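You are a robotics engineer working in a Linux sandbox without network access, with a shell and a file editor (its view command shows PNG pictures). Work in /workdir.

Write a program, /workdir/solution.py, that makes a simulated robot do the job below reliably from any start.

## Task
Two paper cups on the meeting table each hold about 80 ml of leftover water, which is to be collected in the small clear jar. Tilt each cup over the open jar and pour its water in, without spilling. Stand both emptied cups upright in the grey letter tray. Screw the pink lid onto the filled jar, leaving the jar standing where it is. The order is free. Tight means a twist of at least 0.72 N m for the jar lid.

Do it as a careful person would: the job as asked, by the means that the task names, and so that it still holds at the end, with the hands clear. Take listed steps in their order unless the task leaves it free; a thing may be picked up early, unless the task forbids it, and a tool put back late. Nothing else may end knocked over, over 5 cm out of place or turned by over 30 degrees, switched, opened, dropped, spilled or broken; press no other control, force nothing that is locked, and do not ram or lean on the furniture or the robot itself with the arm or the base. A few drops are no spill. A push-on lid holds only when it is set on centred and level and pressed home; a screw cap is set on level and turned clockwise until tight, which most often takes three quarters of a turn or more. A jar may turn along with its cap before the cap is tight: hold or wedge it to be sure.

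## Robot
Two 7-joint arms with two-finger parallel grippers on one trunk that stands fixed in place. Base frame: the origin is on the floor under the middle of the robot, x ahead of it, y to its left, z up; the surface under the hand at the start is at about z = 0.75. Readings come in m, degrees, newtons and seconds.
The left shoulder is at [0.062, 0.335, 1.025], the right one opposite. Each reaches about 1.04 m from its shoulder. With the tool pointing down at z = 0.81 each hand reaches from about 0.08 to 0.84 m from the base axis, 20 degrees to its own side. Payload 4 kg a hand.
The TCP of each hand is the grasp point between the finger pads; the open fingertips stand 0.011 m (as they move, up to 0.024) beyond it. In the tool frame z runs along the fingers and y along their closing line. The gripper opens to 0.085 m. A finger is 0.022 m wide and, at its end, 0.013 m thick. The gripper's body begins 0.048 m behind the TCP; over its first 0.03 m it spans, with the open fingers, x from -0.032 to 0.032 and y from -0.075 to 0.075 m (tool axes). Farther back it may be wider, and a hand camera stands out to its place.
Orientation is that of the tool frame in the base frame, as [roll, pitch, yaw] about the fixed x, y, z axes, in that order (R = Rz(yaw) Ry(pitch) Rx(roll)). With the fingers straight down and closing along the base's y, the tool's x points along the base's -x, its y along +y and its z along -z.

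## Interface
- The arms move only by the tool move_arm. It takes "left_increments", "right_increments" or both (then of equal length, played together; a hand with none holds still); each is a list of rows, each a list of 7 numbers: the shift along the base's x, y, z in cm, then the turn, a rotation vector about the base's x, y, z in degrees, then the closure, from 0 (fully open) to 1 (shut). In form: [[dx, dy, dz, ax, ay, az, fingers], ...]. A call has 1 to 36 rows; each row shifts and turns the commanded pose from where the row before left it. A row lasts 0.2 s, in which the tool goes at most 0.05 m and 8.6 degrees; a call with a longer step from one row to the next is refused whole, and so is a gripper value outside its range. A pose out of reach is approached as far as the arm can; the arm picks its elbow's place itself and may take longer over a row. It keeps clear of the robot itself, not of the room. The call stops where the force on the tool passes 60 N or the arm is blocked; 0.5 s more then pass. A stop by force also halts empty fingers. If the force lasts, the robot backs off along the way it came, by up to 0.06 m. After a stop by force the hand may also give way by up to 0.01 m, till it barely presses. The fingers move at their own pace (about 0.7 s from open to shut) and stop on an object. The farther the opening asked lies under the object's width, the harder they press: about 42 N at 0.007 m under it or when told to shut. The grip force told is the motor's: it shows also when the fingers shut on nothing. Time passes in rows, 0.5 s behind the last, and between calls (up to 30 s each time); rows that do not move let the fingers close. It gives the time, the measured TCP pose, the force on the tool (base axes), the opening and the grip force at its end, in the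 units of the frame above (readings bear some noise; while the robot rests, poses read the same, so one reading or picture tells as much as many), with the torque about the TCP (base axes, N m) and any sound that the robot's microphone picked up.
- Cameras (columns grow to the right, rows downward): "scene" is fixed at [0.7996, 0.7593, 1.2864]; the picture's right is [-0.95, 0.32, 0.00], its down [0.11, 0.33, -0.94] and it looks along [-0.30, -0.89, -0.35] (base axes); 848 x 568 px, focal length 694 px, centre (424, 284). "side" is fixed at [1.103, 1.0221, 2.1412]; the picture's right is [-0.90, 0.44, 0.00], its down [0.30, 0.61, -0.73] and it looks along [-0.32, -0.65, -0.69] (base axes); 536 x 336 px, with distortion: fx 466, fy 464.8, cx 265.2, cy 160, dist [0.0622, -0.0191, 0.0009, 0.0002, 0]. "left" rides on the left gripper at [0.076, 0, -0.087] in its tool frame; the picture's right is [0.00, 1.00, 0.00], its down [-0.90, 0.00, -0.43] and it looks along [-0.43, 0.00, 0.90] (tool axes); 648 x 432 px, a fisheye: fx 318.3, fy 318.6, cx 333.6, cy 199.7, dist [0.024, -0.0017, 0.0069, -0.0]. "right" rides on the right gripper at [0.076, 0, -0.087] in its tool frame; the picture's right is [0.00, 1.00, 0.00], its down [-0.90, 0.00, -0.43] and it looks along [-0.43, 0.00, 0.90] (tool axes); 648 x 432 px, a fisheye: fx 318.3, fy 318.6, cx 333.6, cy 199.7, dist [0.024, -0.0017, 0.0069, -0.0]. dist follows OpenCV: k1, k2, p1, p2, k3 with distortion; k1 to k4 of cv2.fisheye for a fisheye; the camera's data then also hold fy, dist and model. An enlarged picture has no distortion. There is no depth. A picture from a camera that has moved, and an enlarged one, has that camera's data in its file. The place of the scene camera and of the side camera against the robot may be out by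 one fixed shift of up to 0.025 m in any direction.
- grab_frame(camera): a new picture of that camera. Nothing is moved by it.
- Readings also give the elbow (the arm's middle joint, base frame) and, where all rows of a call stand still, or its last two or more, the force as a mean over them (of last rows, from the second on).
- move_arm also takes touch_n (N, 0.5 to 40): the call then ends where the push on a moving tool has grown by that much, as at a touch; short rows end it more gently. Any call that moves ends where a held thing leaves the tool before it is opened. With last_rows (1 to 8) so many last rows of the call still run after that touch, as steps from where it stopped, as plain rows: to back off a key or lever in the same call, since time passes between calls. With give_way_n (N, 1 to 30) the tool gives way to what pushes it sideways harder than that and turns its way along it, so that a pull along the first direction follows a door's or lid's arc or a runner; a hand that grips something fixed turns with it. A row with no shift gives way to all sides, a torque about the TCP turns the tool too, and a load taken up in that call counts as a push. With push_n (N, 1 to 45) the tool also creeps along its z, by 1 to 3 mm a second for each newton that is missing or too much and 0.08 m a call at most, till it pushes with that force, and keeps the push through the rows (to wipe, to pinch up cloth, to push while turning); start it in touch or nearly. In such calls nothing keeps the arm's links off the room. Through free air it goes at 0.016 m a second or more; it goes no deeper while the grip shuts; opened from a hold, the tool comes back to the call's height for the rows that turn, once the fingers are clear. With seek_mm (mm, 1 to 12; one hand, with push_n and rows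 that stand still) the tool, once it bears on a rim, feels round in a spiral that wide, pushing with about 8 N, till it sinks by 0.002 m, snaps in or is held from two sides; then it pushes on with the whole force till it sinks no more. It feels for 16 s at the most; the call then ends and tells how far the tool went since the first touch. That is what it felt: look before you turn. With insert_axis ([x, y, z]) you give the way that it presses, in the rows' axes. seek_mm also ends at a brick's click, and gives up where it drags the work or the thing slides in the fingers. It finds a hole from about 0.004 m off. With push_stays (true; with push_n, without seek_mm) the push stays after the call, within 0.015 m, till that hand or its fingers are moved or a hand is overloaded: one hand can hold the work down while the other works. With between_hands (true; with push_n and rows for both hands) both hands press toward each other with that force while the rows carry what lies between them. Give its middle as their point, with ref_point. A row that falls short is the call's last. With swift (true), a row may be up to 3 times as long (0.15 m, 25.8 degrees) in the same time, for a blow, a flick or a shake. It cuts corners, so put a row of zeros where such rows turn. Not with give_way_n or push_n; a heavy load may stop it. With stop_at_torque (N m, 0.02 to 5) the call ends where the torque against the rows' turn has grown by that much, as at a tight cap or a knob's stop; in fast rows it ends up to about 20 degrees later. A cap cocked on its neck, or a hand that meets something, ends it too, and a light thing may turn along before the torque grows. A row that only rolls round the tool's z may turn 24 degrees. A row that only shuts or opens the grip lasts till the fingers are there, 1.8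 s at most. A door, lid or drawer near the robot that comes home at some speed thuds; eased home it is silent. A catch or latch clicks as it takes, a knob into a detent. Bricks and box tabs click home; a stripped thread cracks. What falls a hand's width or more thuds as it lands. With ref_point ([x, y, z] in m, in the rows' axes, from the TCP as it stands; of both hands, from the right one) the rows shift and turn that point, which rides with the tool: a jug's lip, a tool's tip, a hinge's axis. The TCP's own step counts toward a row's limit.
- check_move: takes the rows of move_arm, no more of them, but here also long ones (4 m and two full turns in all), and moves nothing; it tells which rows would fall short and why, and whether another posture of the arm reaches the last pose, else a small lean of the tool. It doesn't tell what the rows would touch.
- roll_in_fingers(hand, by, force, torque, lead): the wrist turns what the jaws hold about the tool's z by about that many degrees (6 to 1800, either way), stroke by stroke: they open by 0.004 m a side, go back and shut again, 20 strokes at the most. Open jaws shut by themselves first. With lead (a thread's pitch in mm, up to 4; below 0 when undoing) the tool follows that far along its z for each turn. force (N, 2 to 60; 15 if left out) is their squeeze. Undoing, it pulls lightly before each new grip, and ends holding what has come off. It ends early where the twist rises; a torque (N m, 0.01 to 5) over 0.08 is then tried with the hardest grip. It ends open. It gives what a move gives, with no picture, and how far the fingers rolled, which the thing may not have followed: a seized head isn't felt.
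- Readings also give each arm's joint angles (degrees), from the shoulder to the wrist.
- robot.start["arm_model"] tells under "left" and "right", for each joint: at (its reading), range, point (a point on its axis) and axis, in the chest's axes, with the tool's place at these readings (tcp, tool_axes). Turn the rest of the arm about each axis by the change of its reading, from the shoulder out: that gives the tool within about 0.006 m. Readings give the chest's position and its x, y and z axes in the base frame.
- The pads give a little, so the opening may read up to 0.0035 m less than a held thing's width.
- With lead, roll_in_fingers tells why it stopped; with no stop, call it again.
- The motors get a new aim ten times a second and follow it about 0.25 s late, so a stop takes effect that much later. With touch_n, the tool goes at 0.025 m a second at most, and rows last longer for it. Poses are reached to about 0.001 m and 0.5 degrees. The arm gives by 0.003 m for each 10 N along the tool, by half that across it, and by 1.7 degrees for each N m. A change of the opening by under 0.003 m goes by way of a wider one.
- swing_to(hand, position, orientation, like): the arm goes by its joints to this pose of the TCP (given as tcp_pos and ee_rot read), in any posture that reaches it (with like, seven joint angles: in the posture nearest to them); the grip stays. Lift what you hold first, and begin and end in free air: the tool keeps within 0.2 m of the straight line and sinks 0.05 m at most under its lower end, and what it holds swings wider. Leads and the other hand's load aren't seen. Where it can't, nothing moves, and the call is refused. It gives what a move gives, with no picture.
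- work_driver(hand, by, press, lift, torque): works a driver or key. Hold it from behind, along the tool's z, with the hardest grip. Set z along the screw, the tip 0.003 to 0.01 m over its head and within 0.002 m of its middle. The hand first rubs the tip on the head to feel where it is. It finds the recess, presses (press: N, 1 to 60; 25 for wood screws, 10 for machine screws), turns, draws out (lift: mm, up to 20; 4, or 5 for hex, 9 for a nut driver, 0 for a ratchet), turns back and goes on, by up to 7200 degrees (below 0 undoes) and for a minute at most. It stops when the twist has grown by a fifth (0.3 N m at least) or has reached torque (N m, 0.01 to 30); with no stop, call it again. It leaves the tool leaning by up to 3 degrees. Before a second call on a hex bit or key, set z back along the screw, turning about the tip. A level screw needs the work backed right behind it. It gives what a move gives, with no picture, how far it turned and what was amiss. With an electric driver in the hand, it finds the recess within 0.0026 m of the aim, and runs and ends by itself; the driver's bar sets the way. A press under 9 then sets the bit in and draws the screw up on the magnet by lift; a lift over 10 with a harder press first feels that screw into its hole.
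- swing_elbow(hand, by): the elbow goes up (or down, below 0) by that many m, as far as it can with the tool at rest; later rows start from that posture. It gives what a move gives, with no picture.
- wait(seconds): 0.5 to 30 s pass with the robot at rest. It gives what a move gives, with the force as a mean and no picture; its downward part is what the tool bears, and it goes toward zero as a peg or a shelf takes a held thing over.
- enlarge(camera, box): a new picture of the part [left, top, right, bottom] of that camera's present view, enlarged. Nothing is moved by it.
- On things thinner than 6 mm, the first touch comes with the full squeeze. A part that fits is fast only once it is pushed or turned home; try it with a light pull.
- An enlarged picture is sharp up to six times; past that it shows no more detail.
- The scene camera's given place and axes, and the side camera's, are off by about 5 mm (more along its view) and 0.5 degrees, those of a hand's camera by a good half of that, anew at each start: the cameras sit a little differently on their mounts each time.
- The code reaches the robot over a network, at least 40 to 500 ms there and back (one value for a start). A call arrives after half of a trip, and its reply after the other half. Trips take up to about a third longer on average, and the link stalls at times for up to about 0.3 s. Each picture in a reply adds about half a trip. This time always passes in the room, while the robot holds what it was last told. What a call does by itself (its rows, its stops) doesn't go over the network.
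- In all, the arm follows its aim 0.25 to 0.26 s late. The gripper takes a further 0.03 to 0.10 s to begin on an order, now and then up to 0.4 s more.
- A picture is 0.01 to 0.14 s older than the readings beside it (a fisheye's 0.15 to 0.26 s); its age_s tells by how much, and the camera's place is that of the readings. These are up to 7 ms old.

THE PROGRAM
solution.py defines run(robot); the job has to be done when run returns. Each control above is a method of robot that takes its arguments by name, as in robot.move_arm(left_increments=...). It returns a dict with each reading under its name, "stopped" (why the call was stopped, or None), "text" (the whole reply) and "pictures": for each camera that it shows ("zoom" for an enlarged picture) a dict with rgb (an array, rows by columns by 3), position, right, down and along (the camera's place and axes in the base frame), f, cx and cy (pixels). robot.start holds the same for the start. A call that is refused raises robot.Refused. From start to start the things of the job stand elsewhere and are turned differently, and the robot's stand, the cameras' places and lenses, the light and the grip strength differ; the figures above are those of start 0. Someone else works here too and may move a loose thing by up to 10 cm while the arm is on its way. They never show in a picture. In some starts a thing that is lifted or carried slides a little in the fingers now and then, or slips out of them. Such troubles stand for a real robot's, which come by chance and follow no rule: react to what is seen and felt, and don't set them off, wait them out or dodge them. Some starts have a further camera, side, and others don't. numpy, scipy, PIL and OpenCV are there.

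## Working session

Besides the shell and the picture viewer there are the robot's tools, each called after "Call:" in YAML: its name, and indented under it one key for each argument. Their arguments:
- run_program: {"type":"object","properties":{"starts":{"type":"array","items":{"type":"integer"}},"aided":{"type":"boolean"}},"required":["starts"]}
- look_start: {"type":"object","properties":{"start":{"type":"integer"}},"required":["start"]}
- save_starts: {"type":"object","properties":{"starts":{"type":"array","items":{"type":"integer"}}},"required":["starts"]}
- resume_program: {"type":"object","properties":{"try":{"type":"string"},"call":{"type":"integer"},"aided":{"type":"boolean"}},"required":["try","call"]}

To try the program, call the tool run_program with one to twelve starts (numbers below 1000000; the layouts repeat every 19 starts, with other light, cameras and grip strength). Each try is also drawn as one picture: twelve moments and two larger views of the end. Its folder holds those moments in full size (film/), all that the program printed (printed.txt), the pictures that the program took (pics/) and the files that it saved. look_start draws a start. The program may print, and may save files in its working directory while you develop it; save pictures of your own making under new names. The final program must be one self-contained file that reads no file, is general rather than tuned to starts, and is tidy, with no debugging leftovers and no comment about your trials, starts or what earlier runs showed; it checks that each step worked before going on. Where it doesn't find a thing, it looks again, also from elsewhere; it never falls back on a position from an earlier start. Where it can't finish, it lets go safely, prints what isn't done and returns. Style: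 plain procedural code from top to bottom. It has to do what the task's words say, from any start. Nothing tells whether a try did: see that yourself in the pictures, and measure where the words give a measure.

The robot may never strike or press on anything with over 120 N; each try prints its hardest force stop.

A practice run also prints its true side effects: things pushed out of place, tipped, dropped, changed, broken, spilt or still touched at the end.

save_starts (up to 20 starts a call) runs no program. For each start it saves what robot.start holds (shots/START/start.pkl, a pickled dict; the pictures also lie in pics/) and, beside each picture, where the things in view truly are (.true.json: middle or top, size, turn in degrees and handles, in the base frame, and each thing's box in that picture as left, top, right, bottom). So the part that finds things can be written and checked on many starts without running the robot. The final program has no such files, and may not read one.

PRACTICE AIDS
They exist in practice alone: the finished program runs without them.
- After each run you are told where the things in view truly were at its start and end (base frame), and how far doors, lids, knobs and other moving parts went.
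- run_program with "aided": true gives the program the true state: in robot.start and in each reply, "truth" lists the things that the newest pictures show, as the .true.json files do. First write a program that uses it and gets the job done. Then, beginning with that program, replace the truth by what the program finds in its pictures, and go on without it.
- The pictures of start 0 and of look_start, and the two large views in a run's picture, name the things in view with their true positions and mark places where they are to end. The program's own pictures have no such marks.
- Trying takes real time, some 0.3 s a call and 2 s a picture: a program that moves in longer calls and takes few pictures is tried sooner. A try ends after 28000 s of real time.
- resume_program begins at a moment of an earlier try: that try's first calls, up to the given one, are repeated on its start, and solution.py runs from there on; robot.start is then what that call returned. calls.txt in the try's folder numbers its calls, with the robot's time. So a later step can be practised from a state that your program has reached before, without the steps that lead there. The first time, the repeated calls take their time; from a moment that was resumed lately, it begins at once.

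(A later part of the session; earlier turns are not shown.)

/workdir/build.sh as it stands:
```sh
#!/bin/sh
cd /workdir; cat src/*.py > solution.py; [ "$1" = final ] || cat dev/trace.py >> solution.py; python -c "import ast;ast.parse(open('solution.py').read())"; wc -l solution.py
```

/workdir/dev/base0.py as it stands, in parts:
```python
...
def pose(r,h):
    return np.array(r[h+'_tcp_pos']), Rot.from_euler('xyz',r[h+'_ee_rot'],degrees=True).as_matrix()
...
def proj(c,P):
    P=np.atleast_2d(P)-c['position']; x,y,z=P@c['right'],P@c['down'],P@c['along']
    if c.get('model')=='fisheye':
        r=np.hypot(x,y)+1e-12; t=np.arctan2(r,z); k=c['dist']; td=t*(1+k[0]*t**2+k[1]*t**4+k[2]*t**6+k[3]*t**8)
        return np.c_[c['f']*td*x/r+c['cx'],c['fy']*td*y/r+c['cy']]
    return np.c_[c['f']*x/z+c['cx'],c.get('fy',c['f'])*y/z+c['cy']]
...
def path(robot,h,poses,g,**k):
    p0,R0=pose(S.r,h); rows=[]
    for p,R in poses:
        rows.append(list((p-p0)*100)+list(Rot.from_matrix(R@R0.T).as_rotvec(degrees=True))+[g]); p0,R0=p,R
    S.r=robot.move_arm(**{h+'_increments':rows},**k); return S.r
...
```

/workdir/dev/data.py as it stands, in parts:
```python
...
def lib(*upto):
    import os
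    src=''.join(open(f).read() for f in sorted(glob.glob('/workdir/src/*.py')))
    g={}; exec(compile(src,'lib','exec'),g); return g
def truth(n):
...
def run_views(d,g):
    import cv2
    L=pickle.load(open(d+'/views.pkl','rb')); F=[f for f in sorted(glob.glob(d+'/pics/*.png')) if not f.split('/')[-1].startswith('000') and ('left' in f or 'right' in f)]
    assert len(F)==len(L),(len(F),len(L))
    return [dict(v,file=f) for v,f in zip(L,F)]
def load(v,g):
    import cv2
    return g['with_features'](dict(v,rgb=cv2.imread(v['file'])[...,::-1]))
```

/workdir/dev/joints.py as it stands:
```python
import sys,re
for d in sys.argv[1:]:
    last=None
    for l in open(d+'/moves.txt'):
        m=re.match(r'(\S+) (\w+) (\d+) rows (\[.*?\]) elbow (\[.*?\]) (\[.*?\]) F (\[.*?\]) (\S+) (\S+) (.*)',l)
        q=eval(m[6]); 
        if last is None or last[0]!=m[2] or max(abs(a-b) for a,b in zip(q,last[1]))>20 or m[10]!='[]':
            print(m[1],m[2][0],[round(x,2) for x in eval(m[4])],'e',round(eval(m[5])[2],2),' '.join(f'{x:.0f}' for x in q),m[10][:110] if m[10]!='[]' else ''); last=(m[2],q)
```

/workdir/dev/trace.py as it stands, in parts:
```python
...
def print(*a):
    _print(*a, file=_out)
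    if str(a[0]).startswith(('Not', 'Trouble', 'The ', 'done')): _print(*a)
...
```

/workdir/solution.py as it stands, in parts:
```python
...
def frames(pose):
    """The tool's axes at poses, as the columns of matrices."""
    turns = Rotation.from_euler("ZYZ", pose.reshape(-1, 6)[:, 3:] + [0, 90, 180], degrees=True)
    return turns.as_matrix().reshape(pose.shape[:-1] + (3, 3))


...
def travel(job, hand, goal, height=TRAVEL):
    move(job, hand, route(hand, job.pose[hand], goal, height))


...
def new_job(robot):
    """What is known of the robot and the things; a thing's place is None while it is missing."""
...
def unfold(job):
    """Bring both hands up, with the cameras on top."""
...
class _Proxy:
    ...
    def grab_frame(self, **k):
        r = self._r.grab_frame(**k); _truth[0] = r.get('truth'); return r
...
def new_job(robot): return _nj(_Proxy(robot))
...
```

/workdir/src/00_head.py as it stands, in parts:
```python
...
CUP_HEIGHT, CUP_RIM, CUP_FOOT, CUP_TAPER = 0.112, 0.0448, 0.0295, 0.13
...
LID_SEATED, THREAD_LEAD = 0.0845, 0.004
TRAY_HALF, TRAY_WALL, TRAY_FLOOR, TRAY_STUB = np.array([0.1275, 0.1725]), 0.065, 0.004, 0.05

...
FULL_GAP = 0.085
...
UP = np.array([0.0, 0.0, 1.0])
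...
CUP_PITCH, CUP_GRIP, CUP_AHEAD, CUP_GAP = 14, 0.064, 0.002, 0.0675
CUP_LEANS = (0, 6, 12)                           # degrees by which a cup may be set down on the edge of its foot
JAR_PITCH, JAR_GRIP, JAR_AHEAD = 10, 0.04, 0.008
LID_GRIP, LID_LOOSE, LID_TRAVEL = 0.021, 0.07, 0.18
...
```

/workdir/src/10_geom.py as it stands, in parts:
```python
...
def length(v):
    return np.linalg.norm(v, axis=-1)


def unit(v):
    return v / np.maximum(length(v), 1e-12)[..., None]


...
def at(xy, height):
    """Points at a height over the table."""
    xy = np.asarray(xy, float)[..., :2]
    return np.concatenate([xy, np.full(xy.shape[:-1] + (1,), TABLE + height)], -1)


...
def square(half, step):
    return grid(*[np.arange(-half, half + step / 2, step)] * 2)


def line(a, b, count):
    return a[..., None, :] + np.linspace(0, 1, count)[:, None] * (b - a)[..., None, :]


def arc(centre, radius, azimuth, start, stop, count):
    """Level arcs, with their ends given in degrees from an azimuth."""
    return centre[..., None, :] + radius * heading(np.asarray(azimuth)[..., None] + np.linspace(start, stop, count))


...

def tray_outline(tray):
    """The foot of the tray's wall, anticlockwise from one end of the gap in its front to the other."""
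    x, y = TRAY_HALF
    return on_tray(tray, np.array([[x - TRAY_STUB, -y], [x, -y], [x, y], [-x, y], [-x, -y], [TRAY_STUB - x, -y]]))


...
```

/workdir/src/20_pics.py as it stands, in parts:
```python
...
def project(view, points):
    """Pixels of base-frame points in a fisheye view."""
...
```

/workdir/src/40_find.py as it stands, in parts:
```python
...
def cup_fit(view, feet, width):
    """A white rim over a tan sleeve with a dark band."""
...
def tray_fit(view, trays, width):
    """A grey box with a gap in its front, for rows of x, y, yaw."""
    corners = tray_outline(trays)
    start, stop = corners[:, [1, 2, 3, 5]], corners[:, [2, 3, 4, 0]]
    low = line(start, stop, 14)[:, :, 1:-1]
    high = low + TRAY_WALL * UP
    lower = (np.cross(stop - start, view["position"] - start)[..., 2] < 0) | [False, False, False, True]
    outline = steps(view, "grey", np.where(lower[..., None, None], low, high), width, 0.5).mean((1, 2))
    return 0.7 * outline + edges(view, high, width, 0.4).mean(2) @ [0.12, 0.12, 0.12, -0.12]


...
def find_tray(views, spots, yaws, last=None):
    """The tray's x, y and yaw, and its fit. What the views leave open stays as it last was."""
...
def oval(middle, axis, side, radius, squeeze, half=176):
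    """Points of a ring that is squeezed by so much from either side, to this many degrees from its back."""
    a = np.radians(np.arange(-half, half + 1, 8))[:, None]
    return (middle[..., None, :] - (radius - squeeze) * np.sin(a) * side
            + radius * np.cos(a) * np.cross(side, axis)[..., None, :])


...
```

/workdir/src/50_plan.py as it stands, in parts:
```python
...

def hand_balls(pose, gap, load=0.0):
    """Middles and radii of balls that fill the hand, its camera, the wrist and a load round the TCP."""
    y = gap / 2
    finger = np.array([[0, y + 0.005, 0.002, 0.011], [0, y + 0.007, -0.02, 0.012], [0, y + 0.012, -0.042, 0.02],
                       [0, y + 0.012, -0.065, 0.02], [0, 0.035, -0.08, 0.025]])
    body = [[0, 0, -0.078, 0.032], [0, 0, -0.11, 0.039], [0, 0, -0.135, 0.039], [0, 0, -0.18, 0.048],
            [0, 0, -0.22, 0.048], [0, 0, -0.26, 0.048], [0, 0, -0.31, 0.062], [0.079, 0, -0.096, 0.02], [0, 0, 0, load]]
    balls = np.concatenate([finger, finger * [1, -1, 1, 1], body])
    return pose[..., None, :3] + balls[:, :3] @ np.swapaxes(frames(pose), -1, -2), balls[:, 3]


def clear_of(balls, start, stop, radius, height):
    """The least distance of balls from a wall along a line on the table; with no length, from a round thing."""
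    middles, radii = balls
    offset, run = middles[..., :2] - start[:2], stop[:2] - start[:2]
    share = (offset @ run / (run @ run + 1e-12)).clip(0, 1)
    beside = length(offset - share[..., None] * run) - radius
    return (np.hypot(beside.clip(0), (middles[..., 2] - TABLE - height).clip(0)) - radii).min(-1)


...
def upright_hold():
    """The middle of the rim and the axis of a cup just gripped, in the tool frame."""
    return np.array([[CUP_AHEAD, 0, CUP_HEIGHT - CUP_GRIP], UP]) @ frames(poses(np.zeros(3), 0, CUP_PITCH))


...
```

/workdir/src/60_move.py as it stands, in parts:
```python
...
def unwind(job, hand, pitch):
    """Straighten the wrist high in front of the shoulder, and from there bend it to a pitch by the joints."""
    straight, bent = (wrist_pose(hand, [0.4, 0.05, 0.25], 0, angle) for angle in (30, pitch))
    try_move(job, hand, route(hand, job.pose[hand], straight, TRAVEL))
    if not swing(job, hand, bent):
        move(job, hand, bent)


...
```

Call:
run_program:
  starts: [24,30,28,34,33,37]
  aided: true

```text
start 24: the program ran to its end; ended at 468 s after 177 calls; force stops 0; side effects: none; picture: runs/014_start24/film.png
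truly, at the start (base frame, m): paper cup middle [0.887, 0.24, 0.806], turned -132.0 degrees; plastic jar middle [0.801, -0.172, 0.796], turned 102.0 degrees; letter tray top [1.084, -0.12, 0.754], turned -74.0 degrees; paper cup middle [0.695, -0.345, 0.806], turned -6.0 degrees; jar lid middle [0.67, -0.1, 0.757], turned -90.0 degrees
truly, at the end (base frame, m): paper cup middle [0.963, -0.098, 0.81], turned -154.0 degrees; plastic jar middle [0.801, -0.172, 0.796], turned 100.0 degrees; letter tray top [1.084, -0.12, 0.754], turned -74.0 degrees; paper cup middle [1.049, -0.18, 0.81], turned 48.0 degrees
truly, parts that move: cable box lid turns from 0 (shut) to 105 (open) degrees: -0 at the start, -0 to -0 on the way, -0 at the end
solution.py:661: UserWarning: Gimbal lock detected. Setting third angle to zero since it is not possible to uniquely determine all angles.
  if not swing(job, hand, bent):
done 467.4

start 30: the program ran to its end; ended at 463 s after 186 calls; force stops 0; side effects: none; picture: runs/014_start30/film.png
truly, at the start (base frame, m): paper cup middle [0.675, 0.185, 0.806], turned 55.0 degrees; plastic jar middle [0.65, -0.176, 0.796], turned -91.0 degrees; letter tray top [1.034, 0.148, 0.754], turned 69.0 degrees; paper cup middle [0.787, -0.311, 0.806], turned 137.0 degrees; jar lid middle [0.62, -0.05, 0.757], turned -90.0 degrees
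truly, at the end (base frame, m): paper cup middle [0.972, 0.225, 0.81], turned 70.0 degrees; plastic jar middle [0.649, -0.176, 0.796], turned -92.0 degrees; letter tray top [1.034, 0.148, 0.754], turned 69.0 degrees; paper cup middle [0.939, 0.112, 0.81], turned 130.0 degrees
truly, parts that move: cable box lid turns from 0 (shut) to 105 (open) degrees: -0 at the start, -0 to -0 on the way, -0 at the end
solution.py:661: UserWarning: Gimbal lock detected. Setting third angle to zero since it is not possible to uniquely determine all angles.
  if not swing(job, hand, bent):
done 462.7

start 28: the program ran to its end; ended at 423 s after 170 calls; force stops 0; side effects: none; picture: runs/014_start28/film.png
truly, at the start (base frame, m): paper cup middle [0.625, 0.376, 0.806], turned -168.0 degrees; plastic jar middle [0.67, 0.054, 0.796], turned -9.0 degrees; letter tray top [0.987, -0.087, 0.754], turned -78.0 degrees; paper cup middle [0.657, -0.313, 0.806], turned -122.0 degrees; jar lid middle [0.57, -0.1, 0.757], turned -90.0 degrees
truly, at the end (base frame, m): paper cup middle [1.017, -0.073, 0.81], turned 151.0 degrees; plastic jar middle [0.669, 0.052, 0.796], turned -14.0 degrees; letter tray top [0.987, -0.087, 0.754], turned -78.0 degrees; paper cup middle [0.899, -0.113, 0.81], turned -89.0 degrees
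truly, parts that move: cable box lid turns from 0 (shut) to 105 (open) degrees: -0 at the start, -0 to -0 on the way, -0 at the end
solution.py:661: UserWarning: Gimbal lock detected. Setting third angle to zero since it is not possible to uniquely determine all angles.
  if not swing(job, hand, bent):
done 422.8

start 34: the program ran to its end; ended at 453 s after 182 calls; force stops 0; side effects: none; picture: runs/014_start34/film.png
truly, at the start (base frame, m): paper cup middle [0.262, 0.533, 0.806], turned -123.0 degrees; plastic jar middle [0.543, 0.362, 0.796], turned -60.0 degrees; letter tray top [0.585, 0.866, 0.754], turned -162.0 degrees; paper cup middle [0.81, 0.326, 0.806], turned -16.0 degrees; jar lid middle [0.438, 0.438, 0.757], turned -45.0 degrees
truly, at the end (base frame, m): paper cup middle [0.63, 0.826, 0.81], turned -179.0 degrees; plastic jar middle [0.541, 0.363, 0.796], turned -59.0 degrees; letter tray top [0.585, 0.866, 0.754], turned -162.0 degrees; paper cup middle [0.586, 0.957, 0.81], turned 32.0 degrees; jar lid middle [0.541, 0.363, 0.839], turned -161.0 degrees
truly, parts that move: cable box lid turns from 0 (shut) to 105 (open) degrees: -0 at the start, -0 to -0 on the way, -0 at the end; white pen button slides from 0 (shut) to 5 (open) mm: -0 at the start, -0 to -0 on the way, -0 at the end
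solution.py:661: UserWarning: Gimbal lock detected. Setting third angle to zero since it is not possible to uniquely determine all angles.
  if not swing(job, hand, bent):
done 452.5

start 33: the program ran to its end; ended at 425 s after 183 calls; force stops 0; side effects: none; picture: runs/014_start33/film.png
truly, at the start (base frame, m): paper cup middle [0.684, 0.421, 0.806], turned 45.0 degrees; plastic jar middle [0.782, -0.081, 0.796], turned -163.0 degrees; letter tray top [0.972, 0.029, 0.754], turned -179.0 degrees; paper cup middle [0.615, -0.402, 0.806], turned -34.0 degrees; jar lid middle [0.62, -0.05, 0.757], turned -90.0 degrees
truly, at the end (base frame, m): paper cup middle [0.966, 0.105, 0.81], turned -23.0 degrees; plastic jar middle [0.782, -0.081, 0.796], turned -164.0 degrees; letter tray top [0.972, 0.029, 0.754], turned -179.0 degrees; paper cup middle [0.949, -0.049, 0.81], turned -11.0 degrees
truly, parts that move: cable box lid turns from 0 (shut) to 105 (open) degrees: -0 at the start, -0 to -0 on the way, -0 at the end; side chair seat turns from 0 (shut) to 360 (open) degrees: -0 at the start, -0 to -0 on the way, -0 at the end
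solution.py:661: UserWarning: Gimbal lock detected. Setting third angle to zero since it is not possible to uniquely determine all angles.
  if not swing(job, hand, bent):
done 424.6

start 37: the program ran to its end; ended at 449 s after 169 calls; force stops 0; side effects: none; picture: runs/014_start37/film.png
truly, at the start (base frame, m): paper cup middle [0.384, 0.012, 0.806], turned 64.0 degrees; plastic jar middle [0.503, 0.018, 0.796], turned 94.0 degrees; letter tray top [0.834, 0.028, 0.754], turned 114.0 degrees; paper cup middle [0.591, -0.41, 0.806], turned -60.0 degrees; jar lid middle [0.42, -0.15, 0.757], turned -90.0 degrees
truly, at the end (base frame, m): paper cup middle [0.921, 0.057, 0.81], turned -6.0 degrees; plastic jar middle [0.503, 0.018, 0.796], turned 92.0 degrees; letter tray top [0.834, 0.028, 0.754], turned 114.0 degrees; paper cup middle [0.793, -0.009, 0.81], turned -40.0 degrees
truly, parts that move: cable box lid turns from 0 (shut) to 105 (open) degrees: -0 at the start, -0 to -0 on the way, -0 at the end
solution.py:661: UserWarning: Gimbal lock detected. Setting third angle to zero since it is not possible to uniquely determine all angles.
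  if not swing(job, hand, bent):
done 448.6
```

```bash
cd /workdir; cat > dev/summ.py <<'E'
import sys,re,numpy as np
for d in sys.argv[1:]:
    Q=[];E=[];notes=[]
    for l in open(d+'/moves.txt'):
        m=re.match(r'(\S+) (\w+) (\d+) rows (\[.*?\]) elbow (\[.*?\]) (\[.*?\]) F (\[.*?\]) (\S+) (\S+) (.*)',l)
        Q.append(eval(m[6])); E.append(eval(m[5])[2])
        if m[10]!='[]' and not re.search('as much as was asked|torque grew',m[10]): notes.append(m[1]+m[2][0]+' '+re.sub(r'approached as far as the arm can: |\(1 is at the shoulder\)|; the commanded.*','',m[10])[2:130])
    Q=np.abs(Q); T=open(d+'/trace.txt').read()
    H=np.array([[float(x) for x in (*m[0].split(),m[1],m[2],m[3])] for m in re.findall(r'hold \w+ \[([^\]]*)\] lean (\S+) fit (\S+) grip \S+ (\S+)',T)])
    tw=re.findall(r'turned (\d+) twist (\S+)',T)
    print(d[5:],'elbow',min(E),'q3567',Q[:,[2,4,5,6]].max(0).round(),'w',' '.join(re.findall(r'weight (\S+)',T)),'ahead %.0f..%.0f up %.0f..%.0f lean %.0f..%.0f fit %.2f F %.1f..%.1f'%(H[:,0].min(),H[:,0].max(),H[:,2].min(),H[:,2].max(),H[:,3].min(),H[:,3].max(),H[:,4].min(),H[:,5].min(),H[:,5].max()) if len(H) else '',
      'lid',re.findall(r'lid hold (\[[^\]]*\])',T)[-1:],'seek' if 'seek' in T else '',tw[-1:] )
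    for n in notes: print('     ',n)
    for l in T.split('\n'):
        if re.search('MOVED|not in reach|swing failed|Trouble|Not done|False',l): print('     ',l[:150])
E
python dev/summ.py runs/014_*; grep -h "^tray\|^found" runs/014_start{24,30,34}/trace.txt | cut -c1-250
```

```text
014_start24 elbow 0.905 q3567 [ 97. 144.  85. 113.] w 1.09 0.8 ahead 2..3 up -4..2 lean 12..14 fit 0.44 F 5.7..9.4 lid ['[ -0.5  -0.4 -25.2]']  [('271', '1.29')]
014_start28 elbow 0.9344 q3567 [109. 145.  88. 142.] w 0.75 0.75 ahead -0..15 up -4..5 lean 10..14 fit 0.38 F 1.4..6.1 lid ['[ -0.4  -0.4 -21.9]']  [('273', '1.08')]
      385.9l left hand out of reach, row 1 (row 1: the arm can't take that pose from this posture; short by 0.0 m and 3.0 degrees)"]
014_start30 elbow 1.0396 q3567 [ 52. 145.  85. 160.] w 0.71 0.81 ahead -1..2 up -3..-1 lean 14..15 fit 0.38 F 4.5..6.7 lid ['[ -1.7  -0.3 -23.7]']  [('267', '1.15')]
      98.2r stopped in row 1 (right hand): the held thing left the tool
         MOVED tray [ 1.055  0.145 68.7  ] [ 1.036  0.151 69.002]
         MOVED tray [ 1.036  0.149 68.306] [ 1.051  0.142 69.002]
014_start33 elbow 1.0772 q3567 [ 40. 145.  85. 103.] w 0.77 0.89 ahead 0..3 up -3..-1 lean 13..14 fit 0.44 F 5.0..6.9 lid ['[ -1.   0. -24.]'] seek [('265', '1.07')]
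      348.2r the right tool went since the first touch: [-0.0014, 0.0024, -0.0084]', 'stopped in row 1 (right hand): it sank and bears again,
      393.2r right hand out of reach, row 1 (row 1: the arm can't take that pose from this posture; short by 0.0 m and 3.0 degrees)"]
      84.6 as_planned cup False [ 0.6227 -0.4098]
014_start34 elbow 0.8757 q3567 [107. 152. 104. 131.] w 0.82 0.9 ahead 2..4 up -4..-1 lean 12..14 fit 0.44 F 5.2..6.8 lid ['[ -1.9   0.6 -22.8]']  [('266', '1.1')]
      414.8l left hand out of reach, row 1 (row 1: the arm can't take that pose from this posture; short by 0.0 m and 3.0 degrees)"]
014_start37 elbow 1.1058 q3567 [ 45. 145.  85. 136.] w 0.5 0.77 ahead 1..2 up -3..-0 lean 14..15 fit 0.36 F 4.7..5.8 lid ['[ -0.5   0.4 -21.1]']  [('267', '1.16')]
      409.7l left hand out of reach, row 1 (row 1: the arm can't take that pose from this posture; short by 0.0 m and 3.0 degrees)"]
found [('jar', array([ 0.799, -0.168])), ('lid', array([ 0.667, -0.097])), ('cup', array([ 0.693, -0.342])), ('cup', array([0.89 , 0.241])), ('tray', array([  1.089,  -0.113, 286.432]))] [0.33275    0.54561767]
tray [  1.0876  -0.1177 285.9829]
tray [  1.0878  -0.1162 285.9001]
found [('jar', array([ 0.652, -0.173])), ('lid', array([ 0.62 , -0.047])), ('cup', array([ 0.79 , -0.309])), ('cup', array([0.681, 0.185])), ('tray', array([ 1.055,  0.145, 68.7  ]))] [0.1497375 0.4996319]
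tray [ 1.0364  0.1511 69.002 ]
tray [ 1.0508  0.1419 69.002 ]
found [('jar', array([0.543, 0.362])), ('lid', array([0.438, 0.437])), ('cup', array([0.809, 0.326])), ('cup', array([0.257, 0.53 ])), ('tray', array([  0.576,   0.87 , 200.096]))] [45.06225    0.4977875]
tray [  0.5831   0.8743 199.4621]
tray [  0.5852   0.8737 198.985 ]
```

```bash
cd /workdir; python dev/joints.py runs/014_start34 | awk '$7<1.1' | head; python dev/joints.py runs/014_start24 | awk '$7<1.1' | head;  python dev/joints.py runs/014_start28 | awk '$7<1.1' | head -5; echo; grep -B2 -A3 "hold.*\[ *1[0-9]\." runs/014_start28/trace.txt | cut -c1-120 | head -30; grep " 1 rows" runs/014_start24/moves.txt | sed 's/elbow.*F//' | head -8; sed -n 8,14p runs/014_start33/trace.txt
```

```text
124.7 l [0.81, 0.33, 0.82] e 1.08 46 81 54 96 -38 -30 -36 
195.6 l [0.59, 0.96, 0.82] e 1.09 -11 80 57 82 -16 -18 -51 ["stopped in row 12 (left hand): the force on the tool changed by as much as was asked; the commanded pose now
233.6 l [0.29, 0.46, 0.97] e 0.94 66 100 107 118 -23 74 -64 
240.6 l [0.26, 0.53, 0.81] e 0.88 62 110 81 123 -41 58 -76 
246.0 l [0.26, 0.53, 0.97] e 0.99 59 94 102 128 -23 55 -64 
376.4 r [0.54, 0.35, 0.79] e 1.08 28 83 -25 65 71 -43 -19 
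435.8 r [0.54, 0.36, 0.79] e 1.09 28 82 -26 66 70 -42 -18 
93.7 r [0.63, -0.29, 0.97] e 1.01 80 91 97 112 -61 24 -28 
177.2 r [1.05, -0.18, 0.83] e 1.06 11 86 16 28 48 -10 -62 
180.6 r [1.05, -0.18, 0.82] e 1.05 11 87 17 27 46 -10 -62 ["stopped in row 9 (right hand): the force on the tool changed by as much as was asked; the commanded pose now
230.1 r [0.89, 0.24, 0.82] e 1.03 36 89 10 27 4 -12 -14 
266.8 l [0.9, -0.11, 0.9] e 1.05 56 86 73 51 -112 8 37 
274.2 l [0.9, -0.11, 0.82] e 0.97 55 96 80 47 -123 6 36 ["stopped in row 10 (left hand): the force on the tool changed by as much as was asked; the commanded pose now
279.1 l [0.83, -0.1, 0.85] e 0.93 68 102 96 71 -140 22 39 

155.8 hold right [ 1.  -0.1  2.7] lean 13.8 fit 0.52 grip 0.07 5.6
      true (array([ 3.5, -1.2, -6.3]), 3) pitch/roll [14.  0.]
163.9 hold right [14.7 -0.1 -0.9] lean 11.1 fit 0.43 grip 0.0675 1.4
      true (array([12.3,  0.2, 27. ]), 9) pitch/roll [14.  0.]
175.5 as_planned cup True [ 1.018  -0.0727]
tray [  0.9894  -0.0846 281.3751]
104.1 right 1 rows [0.6943, -0.3426, 0.8158]  [-1.3, 0.8, 2.0] 0.0684 2.3 []
105.6 right 1 rows [0.6945, -0.3429, 0.8146]  [-0.3, 0.7, -0.2] 0.0669 9.8 []
181.9 right 1 rows [1.0494, -0.1804, 0.821]  [-0.2, 1.0, -0.1] 0.0846 0.1 []
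231.9 right 1 rows [0.8858, 0.2403, 0.8168]  [-0.1, 0.4, 1.7] 0.0697 5.8 []
301.6 right 1 rows [0.9736, -0.0961, 0.8259]  [-0.5, -1.2, -0.2] 0.0851 0.0 []
349.3 right 1 rows [0.6704, -0.1001, 0.7736]  [0.4, 0.8, 0.4] 0.0612 31.3 []
376.5 left 1 rows [0.7947, -0.1674, 0.791]  [0.1, 0.4, -0.1] 0.0697 31.6 []
389.6 right 1 rows [0.8014, -0.1714, 0.855]  [-0.4, -0.5, 0.8] 0.0702 0.0 []
tray [  0.9709   0.0321 180.5771]
79.4 plan left [  0.62  -0.4    0.81 -52.95  14.     0.  ] effort 0.2 best 0.2
84.6 as_planned cup False [ 0.6227 -0.4098]
84.6 plan left [  0.62  -0.41   0.81 -53.03  14.     0.  ] effort 0.3 best 0.3
89.0 as_planned cup True [ 0.6153 -0.4011]
98.5 hold left [ 2.7  0.3 -1.4] lean 13.2 fit 0.61 grip 0.0693 6.2
      true (array([  4.4,  -0.3, -10. ]), 0) pitch/roll [14.  0.]
```

```bash
cd /workdir; cat > dev/ov.py <<'E'
import sys; sys.path[:0]=['dev','.']
from data import *; G=lib(); globals().update(G)
import cv2
np.set_printoptions(suppress=True,linewidth=200,precision=4)
def pick(d,t,hand=None):
    return min((v for v in run_views('runs/'+d,G) if hand in (None,v['hand'])),key=lambda v:abs(v['t']-t))
def draw(im,w,P,c):
    for p in project(w,np.reshape(P,(-1,3))):
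        if np.isfinite(p).all() and abs(p).max()<2000: cv2.circle(im,tuple(p.round().astype(int)),1,c,-1)
def tray_pts(t):
    O=tray_outline(np.array(t,float)); L=line(O[:-1],O[1:],14); return np.concatenate([L,L+TRAY_WALL*UP])
def save(ims,n=2,f=1):
    ims=ims+[ims[0]*0]*(-len(ims)%n)
    cv2.imwrite('v/a.png',cv2.resize(np.vstack([np.hstack(ims[i:i+n]) for i in range(0,len(ims),n)]),None,fx=f,fy=f,interpolation=cv2.INTER_AREA))
E
grep -n "^tray\|as_planned" runs/014_start30/trace.txt | head -12; python - <<'E'
import sys; sys.path[:0]=['dev']
from ov import *
ims=[]
w=load(pick('014_start28',163.9),G); ims.append(w['rgb'][...,::-1].copy())
V=run_views('runs/014_start33',G)
v=[v for v in V if 83<v['t']<85 and v['hand']=='left'][0]; w=load(v,G); im=w['rgb'][...,::-1].copy()
for c,col in (([.6227,-.4098],(0,0,255)),([.615,-.402],(0,255,0))): draw(im,w,arc(at(c,.112),CUP_RIM,0,0,350,36),col); print(cup_fit(w,at([c],0),.003))
print([o['centre'] for o in v['truth'] if 'cup' in o['name']])
ims.append(im)
V=run_views('runs/014_start30',G)
for v in V:
    if v['gap']==FULL_GAP and abs(v['tcp'][2]-.97)<.01 and abs(length(v['tcp'][:2]-[1.045,.147])-.2)<.025 and len(ims)<4 and abs(v['axes'][2,2]+np.sin(np.radians(20)))<.02:
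        w=load(v,G); im=w['rgb'][...,::-1].copy(); T=np.array([[1.034,.148,69],[1.0508,.1419,69]]); print(v['t'],tray_fit(w,T,.006),tray_fit(w,T,.003))
        draw(im,w,tray_pts(T[0]),(0,255,0)); draw(im,w,tray_pts(T[1]),(0,0,255)); ims.append(im)
save(ims)
E
```

```text
9:tray [ 1.0364  0.1511 69.002 ]
11:89.3 as_planned cup True [ 0.7878 -0.3111]
17:109.2 as_planned jar True [ 0.6515 -0.1765]
24:155.1 as_planned tray True [ 1.0364  0.1511 69.002 ]
31:177.7 as_planned tray True [ 1.0364  0.1511 69.002 ]
38:201.1 as_planned tray True [ 1.0364  0.1511 69.002 ]
44:220.2 as_planned cup True [0.9392 0.112 ]
46:tray [ 1.0508  0.1419 69.002 ]
48:250.1 as_planned cup True [0.6766 0.1839]
54:270.8 as_planned jar True [ 0.6519 -0.1773]
61:309.8 as_planned tray True [ 1.0508  0.1419 69.002 ]
67:328.3 as_planned cup True [0.9732 0.2254]
[0.3501]
[0.5854]
[[0.684, 0.421, 0.806], [0.615, -0.402, 0.806]]
83.7 [0.6118 0.5233] [0.4952 0.3833]
245.6 [0.5553 0.6847] [0.458  0.6273]
```

View /workdir/v/a.png

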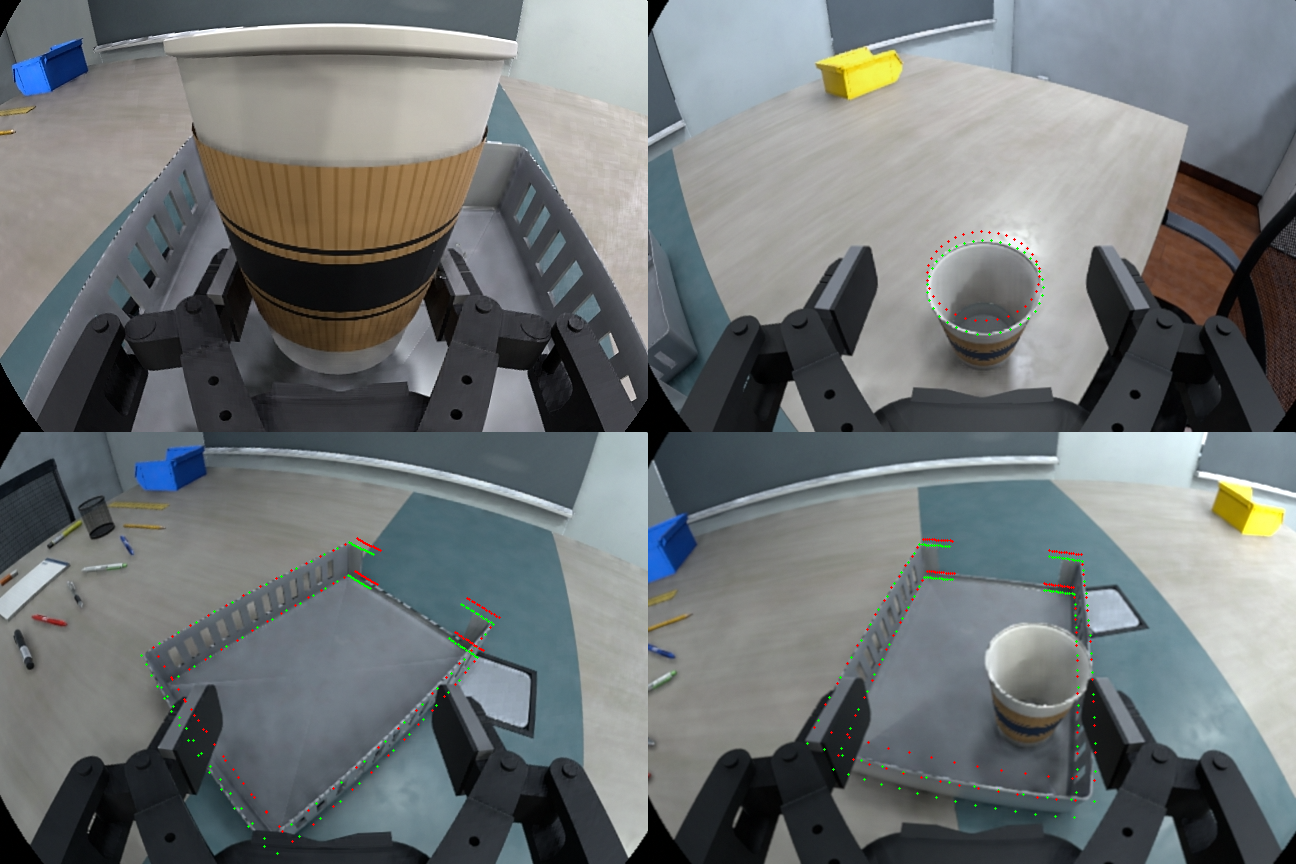

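```bash
cd /workdir; sed -n 20,45p runs/014_start30/trace.txt | cut -c1-200; awk '$1>150 && $1<222' runs/014_start30/moves.txt | sed 's/\] \[\(.*\)\] F/] F/' | cut -c1-160; python - <<'E'
import sys; sys.path[:0]=['dev']
from ov import *
T=np.array([1.034,.148,69.]); O=tray_outline(T)
for p in ([.927,.107,.826,26,26,0],):
    b=hand_balls(np.array(p),CUP_GAP); print([round(float(clear_of(b,a,c,.002,TRAY_WALL)),4) for a,c in zip(O,O[1:])])
E
```

```text
weight 0.71
138.3 hold right [ 1.6 -0.5 -2.1] lean 15.0 fit 0.52 grip 0.0686 4.6
      true (array([ 2.7,  0.4, -9.4]), 0) pitch/roll [14.  0.]
138.3 plan right [ 0.89  0.07  0.97 26.51 21.03  0.  ] effort 6.9 best 6.9
155.1 as_planned tray True [ 1.0364  0.1511 69.002 ]
155.1 hold right [ 1.5 -0.4 -1.3] lean 14.7 fit 0.52 grip 0.0686 4.8
      true (array([ 2.6,  0.2, -8.5]), 7) pitch/roll [21.  0.]
163.8 STOP right stopped in row 18 (right hand): the force on the tool changed by as much as was asked; the [ 0.958  0.108  0.834 26.787 20.725  0.   ] [-0.2, -0.7, -0.2]
166.3 hold right [ 1.6 -0.5 -1.9] lean 14.8 fit 0.51 grip 0.0686 4.5
      true (array([ 2. ,  0.6, -8.4]), 7) pitch/roll [21.  0.]
166.3 plan right [ 0.89  0.07  0.97 26.51 20.76  0.  ] effort 7.0 best 7.0
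177.7 as_planned tray True [ 1.0364  0.1511 69.002 ]
177.7 hold right [ 1.5 -0.3 -1.5] lean 14.6 fit 0.51 grip 0.0686 4.8
      true (array([ 2.7, -0.2, -8.6]), 7) pitch/roll [21.  0.]
186.8 STOP right stopped in row 18 (right hand): the force on the tool changed by as much as was asked; the [ 0.961  0.11   0.836 26.719 20.606  0.   ] [-0.8, -0.1, 1.1]
189.4 hold right [ 1.1 -0.6 -0.8] lean 14.1 fit 0.52 grip 0.0686 5.5
      true (array([ 2.3,  0.5, -8.7]), 7) pitch/roll [21.  0.]
189.4 plan right [ 0.88  0.09  0.97 26.51 26.11  0.  ] effort 7.1 best 7.1
201.1 as_planned tray True [ 1.0364  0.1511 69.002 ]
201.1 hold right [ 1.5 -0.4 -1.4] lean 14.7 fit 0.51 grip 0.0686 5.0
      true (array([ 2.3, -0.2, -8.7]), 12) pitch/roll [26.  0.]
210.1 hold right [ 1.3 -0.5 -1.1] lean 14.5 fit 0.52 grip 0.0686 5.1
      true (array([ 2.4, -0.4, -8.2]), 13) pitch/roll [27.  0.]
212.8 STOP right stopped in row 8 (right hand): the force on the tool changed by as much as was asked; the  [ 0.95   0.118  0.825 26.389 26.625  0.   ] [-0.3, 0.1, 0.8]
220.2 as_planned cup True [0.9392 0.112 ]
   MOVED tray [ 1.036  0.149 68.306] [ 1.051  0.142 69.002]
155.1 right 20 rows [0.9577, 0.1091, 0.9717] elbow [0.4036, -0.1129, 1.1339] F [-0.4, 0.6, -0.3] 0.0686 4.8 []
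159.3 right 5 rows [0.9597, 0.1092, 0.9076] elbow [0.417, -0.1204, 1.1045] F [-0.1, -0.4, 0.2] 0.0686 4.6 []
163.8 right 18 rows [0.9578, 0.1075, 0.8345] elbow [0.4269, -0.1255, 1.063] F [-0.2, -0.7, -0.2] 0.0686 4.9 ["stopped in row 18 (right hand): the force on the t
166.3 right 9 rows [0.9604, 0.108, 0.9716] elbow [0.4041, -0.1118, 1.1279] F [0.1, -0.4, -0.1] 0.0686 4.5 []
177.7 right 12 rows [0.9614, 0.1084, 0.9709] elbow [0.4065, -0.1106, 1.1267] F [0.5, 0.2, -0.1] 0.0686 4.8 []
182.5 right 5 rows [0.962, 0.1099, 0.9107] elbow [0.4142, -0.1164, 1.103] F [0.1, 0.4, -0.5] 0.0686 5.0 []
186.8 right 18 rows [0.9612, 0.1097, 0.8355] elbow [0.4292, -0.1307, 1.0553] F [-0.8, -0.1, 1.1] 0.0686 5.3 ["stopped in row 18 (right hand): the force on the t
189.4 right 9 rows [0.962, 0.11, 0.9699] elbow [0.4039, -0.1065, 1.122] F [0.0, -1.0, -0.3] 0.0686 5.5 []
201.1 right 12 rows [0.9505, 0.119, 0.97] elbow [0.404, -0.0998, 1.1174] F [-0.5, 0.0, -0.8] 0.0686 5.0 []
205.9 right 5 rows [0.9499, 0.1172, 0.9089] elbow [0.4067, -0.0961, 1.0891] F [0.5, 0.5, 0.0] 0.0686 5.0 []
210.1 right 18 rows [0.9503, 0.1181, 0.8325] elbow [0.4132, -0.0987, 1.0476] F [0.4, 0.4, 0.2] 0.0686 5.1 []
212.8 right 16 rows [0.95, 0.1176, 0.8247] elbow [0.4117, -0.1028, 1.0396] F [-0.3, 0.1, 0.8] 0.0686 4.8 ["stopped in row 8 (right hand): the force on the tool 
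214.1 right 1 rows [0.9502, 0.1177, 0.825] elbow [0.4117, -0.1028, 1.0396] F [-0.8, -0.4, -0.4] 0.0853 0.0 []
218.0 right 16 rows [0.8831, 0.0844, 0.8605] elbow [0.3641, -0.0699, 1.1553] F [-0.5, -0.4, 0.4] 0.0853 0.1 []
220.2 right 7 rows [0.8828, 0.0842, 0.9703] elbow [0.3604, -0.1178, 1.235] F [0.0, 0.1, 0.3] 0.0853 0.2 []
[0.2773, 0.1637, 0.0193, 0.0093, 0.2154]
```

```bash
cd /workdir; cat src/*.py > solution.py; cat >> solution.py <<'E'


def run(robot):
    import pickle
    job = new_job(robot)
    unfold(job)
    out = []
    for roll in (0, 90):
        p = np.array([0.80, 0.27, 1.16, -18, 3, roll], float)
        travel(job, "left", p)
        c = robot.grab_frame(camera="scene")["pictures"]["scene"]
        d = p[:3] - 0.12 * frames(p)[:, 2] - c["position"]
        u = np.array([d @ c["right"], d @ c["down"]]) / (d @ c["along"]) * c["f"] + [c["cx"], c["cy"]]
        z = robot.enlarge(camera="scene", box=[int(max(u[0] - 260, 0)), int(max(u[1] - 170, 0)), int(u[0] + 260), int(u[1] + 170)])["pictures"]["zoom"]
        out.append((p, z))
    pickle.dump(out, open("z.pkl", "wb"))
E
```

```text
(no output)
```

Call:
run_program:
  starts: [0]
  aided: true

```text
start 0: the program ran to its end; ended at 50 s after 16 calls; force stops 0; side effects: none; picture: runs/015_start0/film.png
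truly, at the start (base frame, m): paper cup middle [0.311, 0.008, 0.806], turned 15.0 degrees; plastic jar middle [0.496, 0.013, 0.796], turned 171.0 degrees; letter tray top [0.865, -0.218, 0.754], turned 168.0 degrees; paper cup middle [0.407, -0.276, 0.806], turned -12.0 degrees; jar lid middle [0.32, -0.15, 0.757], turned -90.0 degrees
truly, at the end (base frame, m): paper cup middle [0.311, 0.008, 0.806], turned 15.0 degrees; plastic jar middle [0.496, 0.013, 0.796], turned 171.0 degrees; letter tray top [0.865, -0.218, 0.754], turned 168.0 degrees; paper cup middle [0.407, -0.276, 0.806], turned -12.0 degrees
solution.py:667: UserWarning: Gimbal lock detected. Setting third angle to zero since it is not possible to uniquely determine all angles.
  unwind(job, hand, 0)
```

```bash
cd /workdir; ./build.sh; cat > dev/t9.py <<'E'
import sys; sys.path[:0]=['dev']
from ov import *
from base0 import proj
ims=[]
for p,z in pickle.load(open('runs/015_start0/z.pkl','rb')):
    z={k:np.array(v) if isinstance(v,list) else v for k,v in z.items()}
    s=1200/z['rgb'].shape[1]
    im=cv2.resize((255*(z['rgb'][...,::-1]/255.)**.6).astype(np.uint8),None,fx=s,fy=s)
    M,R=hand_balls(p,FULL_GAP)
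    for m,r in zip(M,R):
        u=proj(z,m)[0]*s; cv2.circle(im,tuple(u.astype(int)),int(s*r*z['f']/((m-z['position'])@z['along'])),(0,0,255),1)
    ims.append(im[60:720])
cv2.imwrite('v/a.png',np.vstack(ims))
E
python dev/t9.py
```

```text
1138 solution.py
```

View /workdir/v/a.png

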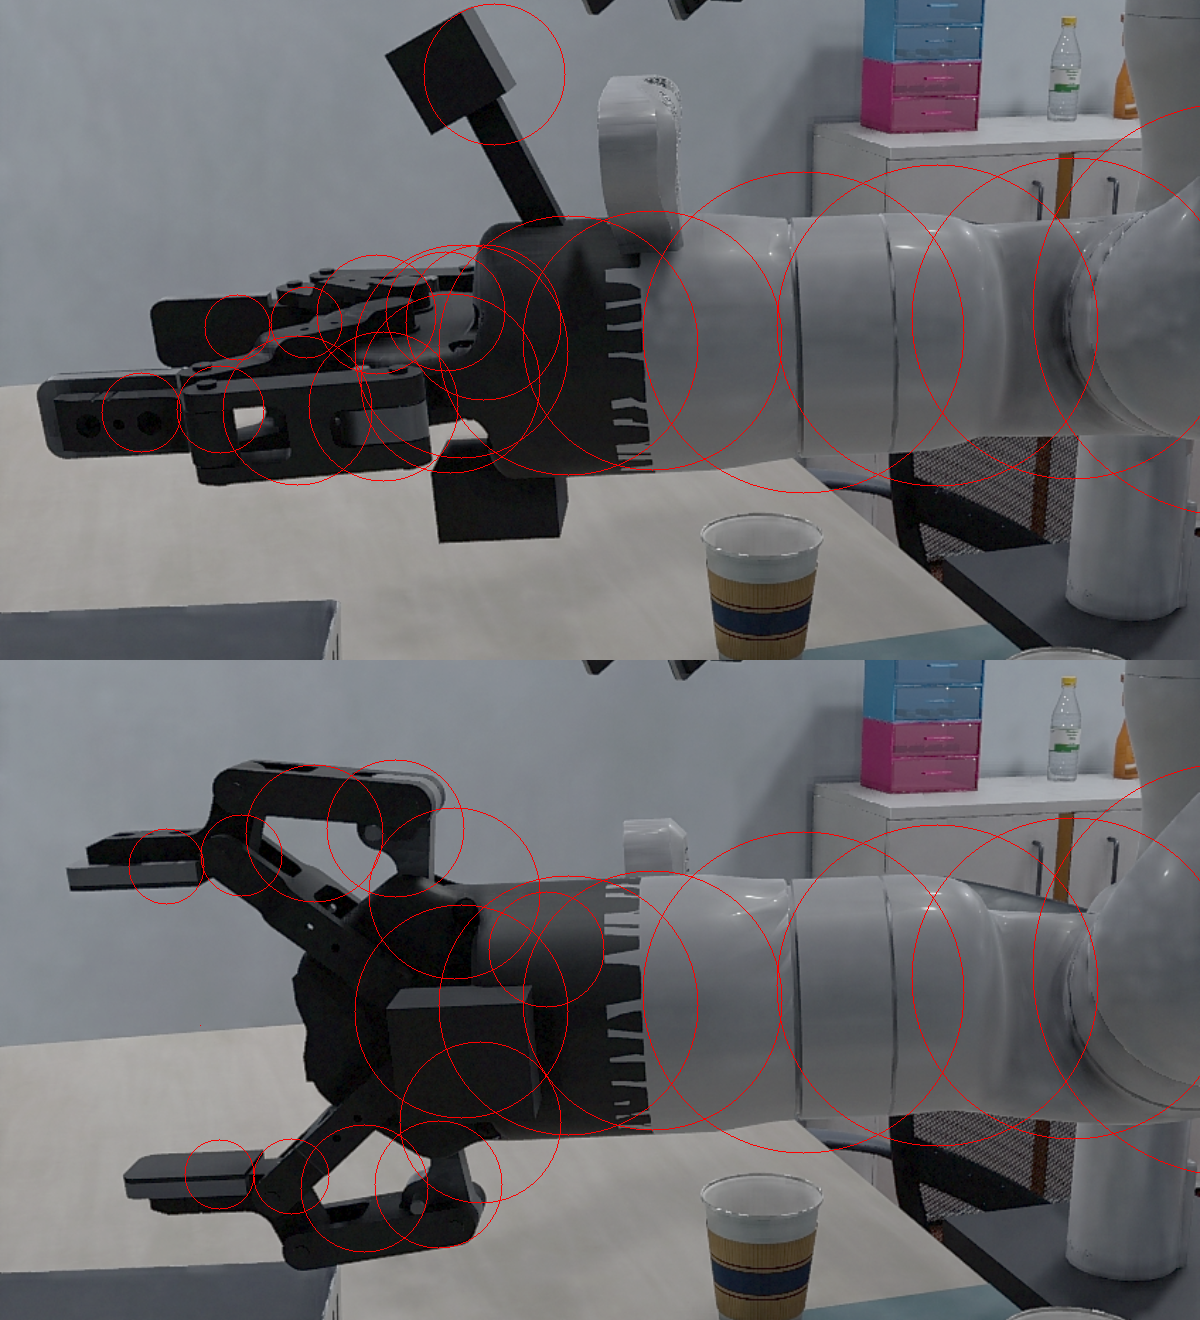

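```bash
cd /workdir; python - <<'E'
def sub(f,a,b):
    s=open(f).read(); assert s.count(a)==1,(f,a,s.count(a)); open(f,'w').write(s.replace(a,b))
def between(f,a,b,new):
    s=open(f).read(); i=s.index(a); j=s.index(b,i) if b else len(s); open(f,'w').write(s[:i]+new+s[j:])
between('src/50_plan.py','def hand_balls','def clear_of','''def hand_balls(pose, gap, load=0.0):
    """Middles and radii of balls that fill the fingers, the hand with its fittings, the wrist and a load round the TCP."""
    y = gap / 2
    paired = np.array([[0, y + 0.005, 0.002, 0.011], [0, y + 0.008, -0.025, 0.014], [0, y + 0.012, -0.05, 0.02],
                       [0, y + 0.012, -0.08, 0.02], [-0.05, 0.015, -0.094, 0.006], [-0.05, 0.015, -0.124, 0.006],
                       [0.058, 0.025, -0.16, 0.025]])
    single = [[0, 0, -0.078, 0.032], [0, 0, -0.12, 0.04], [0, 0, -0.18, 0.046], [0, 0, -0.245, 0.046], [0, 0, -0.31, 0.06],
              [-0.04, 0, -0.101, 0.016], [0.086, 0, -0.094, 0.02], [0, 0, 0, load]]
    balls = np.concatenate([paired, paired * [1, -1, 1, 1], single])
    return pose[..., None, :3] + balls[:, :3] @ np.swapaxes(frames(pose), -1, -2), balls[:, 3]


''')
sub('src/00_head.py','JAR_PITCH, JAR_GRIP, JAR_AHEAD = 10, 0.04, 0.008','JAR_PITCH, JAR_GRIP, JAR_AHEAD = 6, 0.052, 0.008')
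sub('src/00_head.py','TRAY_HALF, TRAY_WALL, TRAY_FLOOR, TRAY_STUB = np.array([0.1275, 0.1725]), 0.065, 0.004, 0.05','TRAY_HALF, TRAY_INSET = np.array([0.1275, 0.1725]), 0.0075\nTRAY_WALL, TRAY_FLOOR, TRAY_STUB = 0.065, 0.004, 0.05')
sub('src/00_head.py','CUP_LEANS = (0, 6, 12)    ','CUP_LEANS = (0, 8, 15)    ')
sub('src/10_geom.py','''def tray_outline(tray):
    """The foot of the tray's wall, anticlockwise from one end of the gap in its front to the other."""
    x, y = TRAY_HALF
''','''def tray_outline(tray, inset=0.0):
    """The tray's wall on the table, anticlockwise from one end of the gap in its front to the other."""
    x, y = TRAY_HALF - inset
''')
sub('src/40_find.py','''    corners = tray_outline(trays)
    start, stop = corners[:, [1, 2, 3, 5]], corners[:, [2, 3, 4, 0]]
    low = line(start, stop, 14)[:, :, 1:-1]
    high = low + TRAY_WALL * UP
    lower = (np.cross(stop - start, view["position"] - start)[..., 2] < 0) | [False, False, False, True]
''','''    low, high = (line(corners[:, [1, 2, 3, 5]], corners[:, [2, 3, 4, 0]], 14)[:, :, 1:-1]
                 for corners in (tray_outline(trays, TRAY_INSET), tray_outline(trays) + TRAY_WALL * UP))
    outward = np.cross(low[:, :, -1] - low[:, :, 0], high[:, :, 0] - low[:, :, 0])
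    lower = ((outward * (view["position"] - low[:, :, 0])).sum(-1) > 0) | [False, False, False, True]
''')
sub('src/60_move.py','unwind(job, hand, 0)','unwind(job, hand, 5)')
E
cat > dev/t10.py <<'E'
import sys; sys.path[:0]=['dev']
from ov import *
np.set_printoptions(precision=1)
rng=np.random.default_rng(0)
for ins in [float(x) for x in sys.argv[1].split(',')]:
  G['TRAY_INSET']=ins; E={0:[],1:[]}
  for d in sys.argv[2:]:
    T=truth(int(d.split('start')[1]))['tray']
    for v in run_views(d,G):
        if length(at(T,0)-v['position'])<.45 and v['tcp'][2]>.95 and abs(v['axes'][2,1])<.1 and v['axes'][2,2]>-.7 and unit((at(T,0)-v['position']))@v['along']>.75:
            w=load(v,G); cup=v['gap']<.08
            if cup:
                m,a=upright_hold()@v['axes'].T; cv2.fillConvexPoly(w['grey'],cv2.convexHull(project(w,oval(v['tcp']+m,a,v['axes'][:,1],CUP_RIM+.004,0)).astype(np.int32)),np.nan)
            last=T+rng.normal(size=3)*[.008,.008,1]
            p,f=find_tray([w],last[:2]+square(.04,.02),last[2]+np.arange(-10,11,10),last); E[int(cup)].append([*((p-T)*[1e3,1e3,1]),f*100])
  for k in E:
    e=np.array(E[k]); print(ins,'cup' if k else 'free',len(e),np.sort(length(e[:,:2])),'fit',e[:,3].min().round(),e[:,3].mean().round())
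E
python dev/t10.py 0,0.004,0.0075 runs/014_*
```

```text
0.0 free 24 [ 0.4  0.7  2.1  2.2  2.4  2.6  3.3  3.4  3.5  3.7  3.7  4.   4.2  4.7  4.8  5.2  6.7  7.4  8.7 15.  15.4 17.5 24.4 61.5] fit 18.0 58.0
0.0 cup 25 [ 0.7  1.4  3.3  3.9  5.7  8.4  9.7 11.  11.6 12.6 15.5 16.7 16.7 18.8 24.4 44.1 44.5 46.1 52.3 59.5 63.  64.3 65.1 74.2 80.1] fit 7.0 15.0
0.004 free 24 [ 1.1  1.2  1.4  1.5  1.8  1.9  2.1  2.1  2.5  2.7  3.2  3.7  3.7  4.3  4.7  4.8  5.2  5.6  8.1 12.3 18.2 18.5 19.1 61.8] fit 17.0 59.0
0.004 cup 25 [ 0.7  0.9  1.2  2.3  2.3  3.3  4.6  7.2  7.9  9.4 10.  12.7 13.3 13.9 15.8 16.8 17.8 19.  28.7 29.  29.7 56.5 64.7 64.9 66.3] fit 6.0 14.0
0.0075 free 24 [ 0.7  1.   1.1  1.3  1.6  1.9  1.9  2.   2.1  2.3  2.7  3.   3.   3.3  5.4  6.6  6.7  8.   9.4 10.7 14.7 15.2 20.7 76.8] fit 18.0 58.0
0.0075 cup 25 [ 2.   2.6  6.6  7.6  7.8  7.8  7.9 10.  10.7 11.2 11.4 11.6 13.8 15.4 15.4 16.7 16.9 17.9 28.6 28.9 29.  29.6 31.  32.7 55.6] fit 8.0 14.0
```

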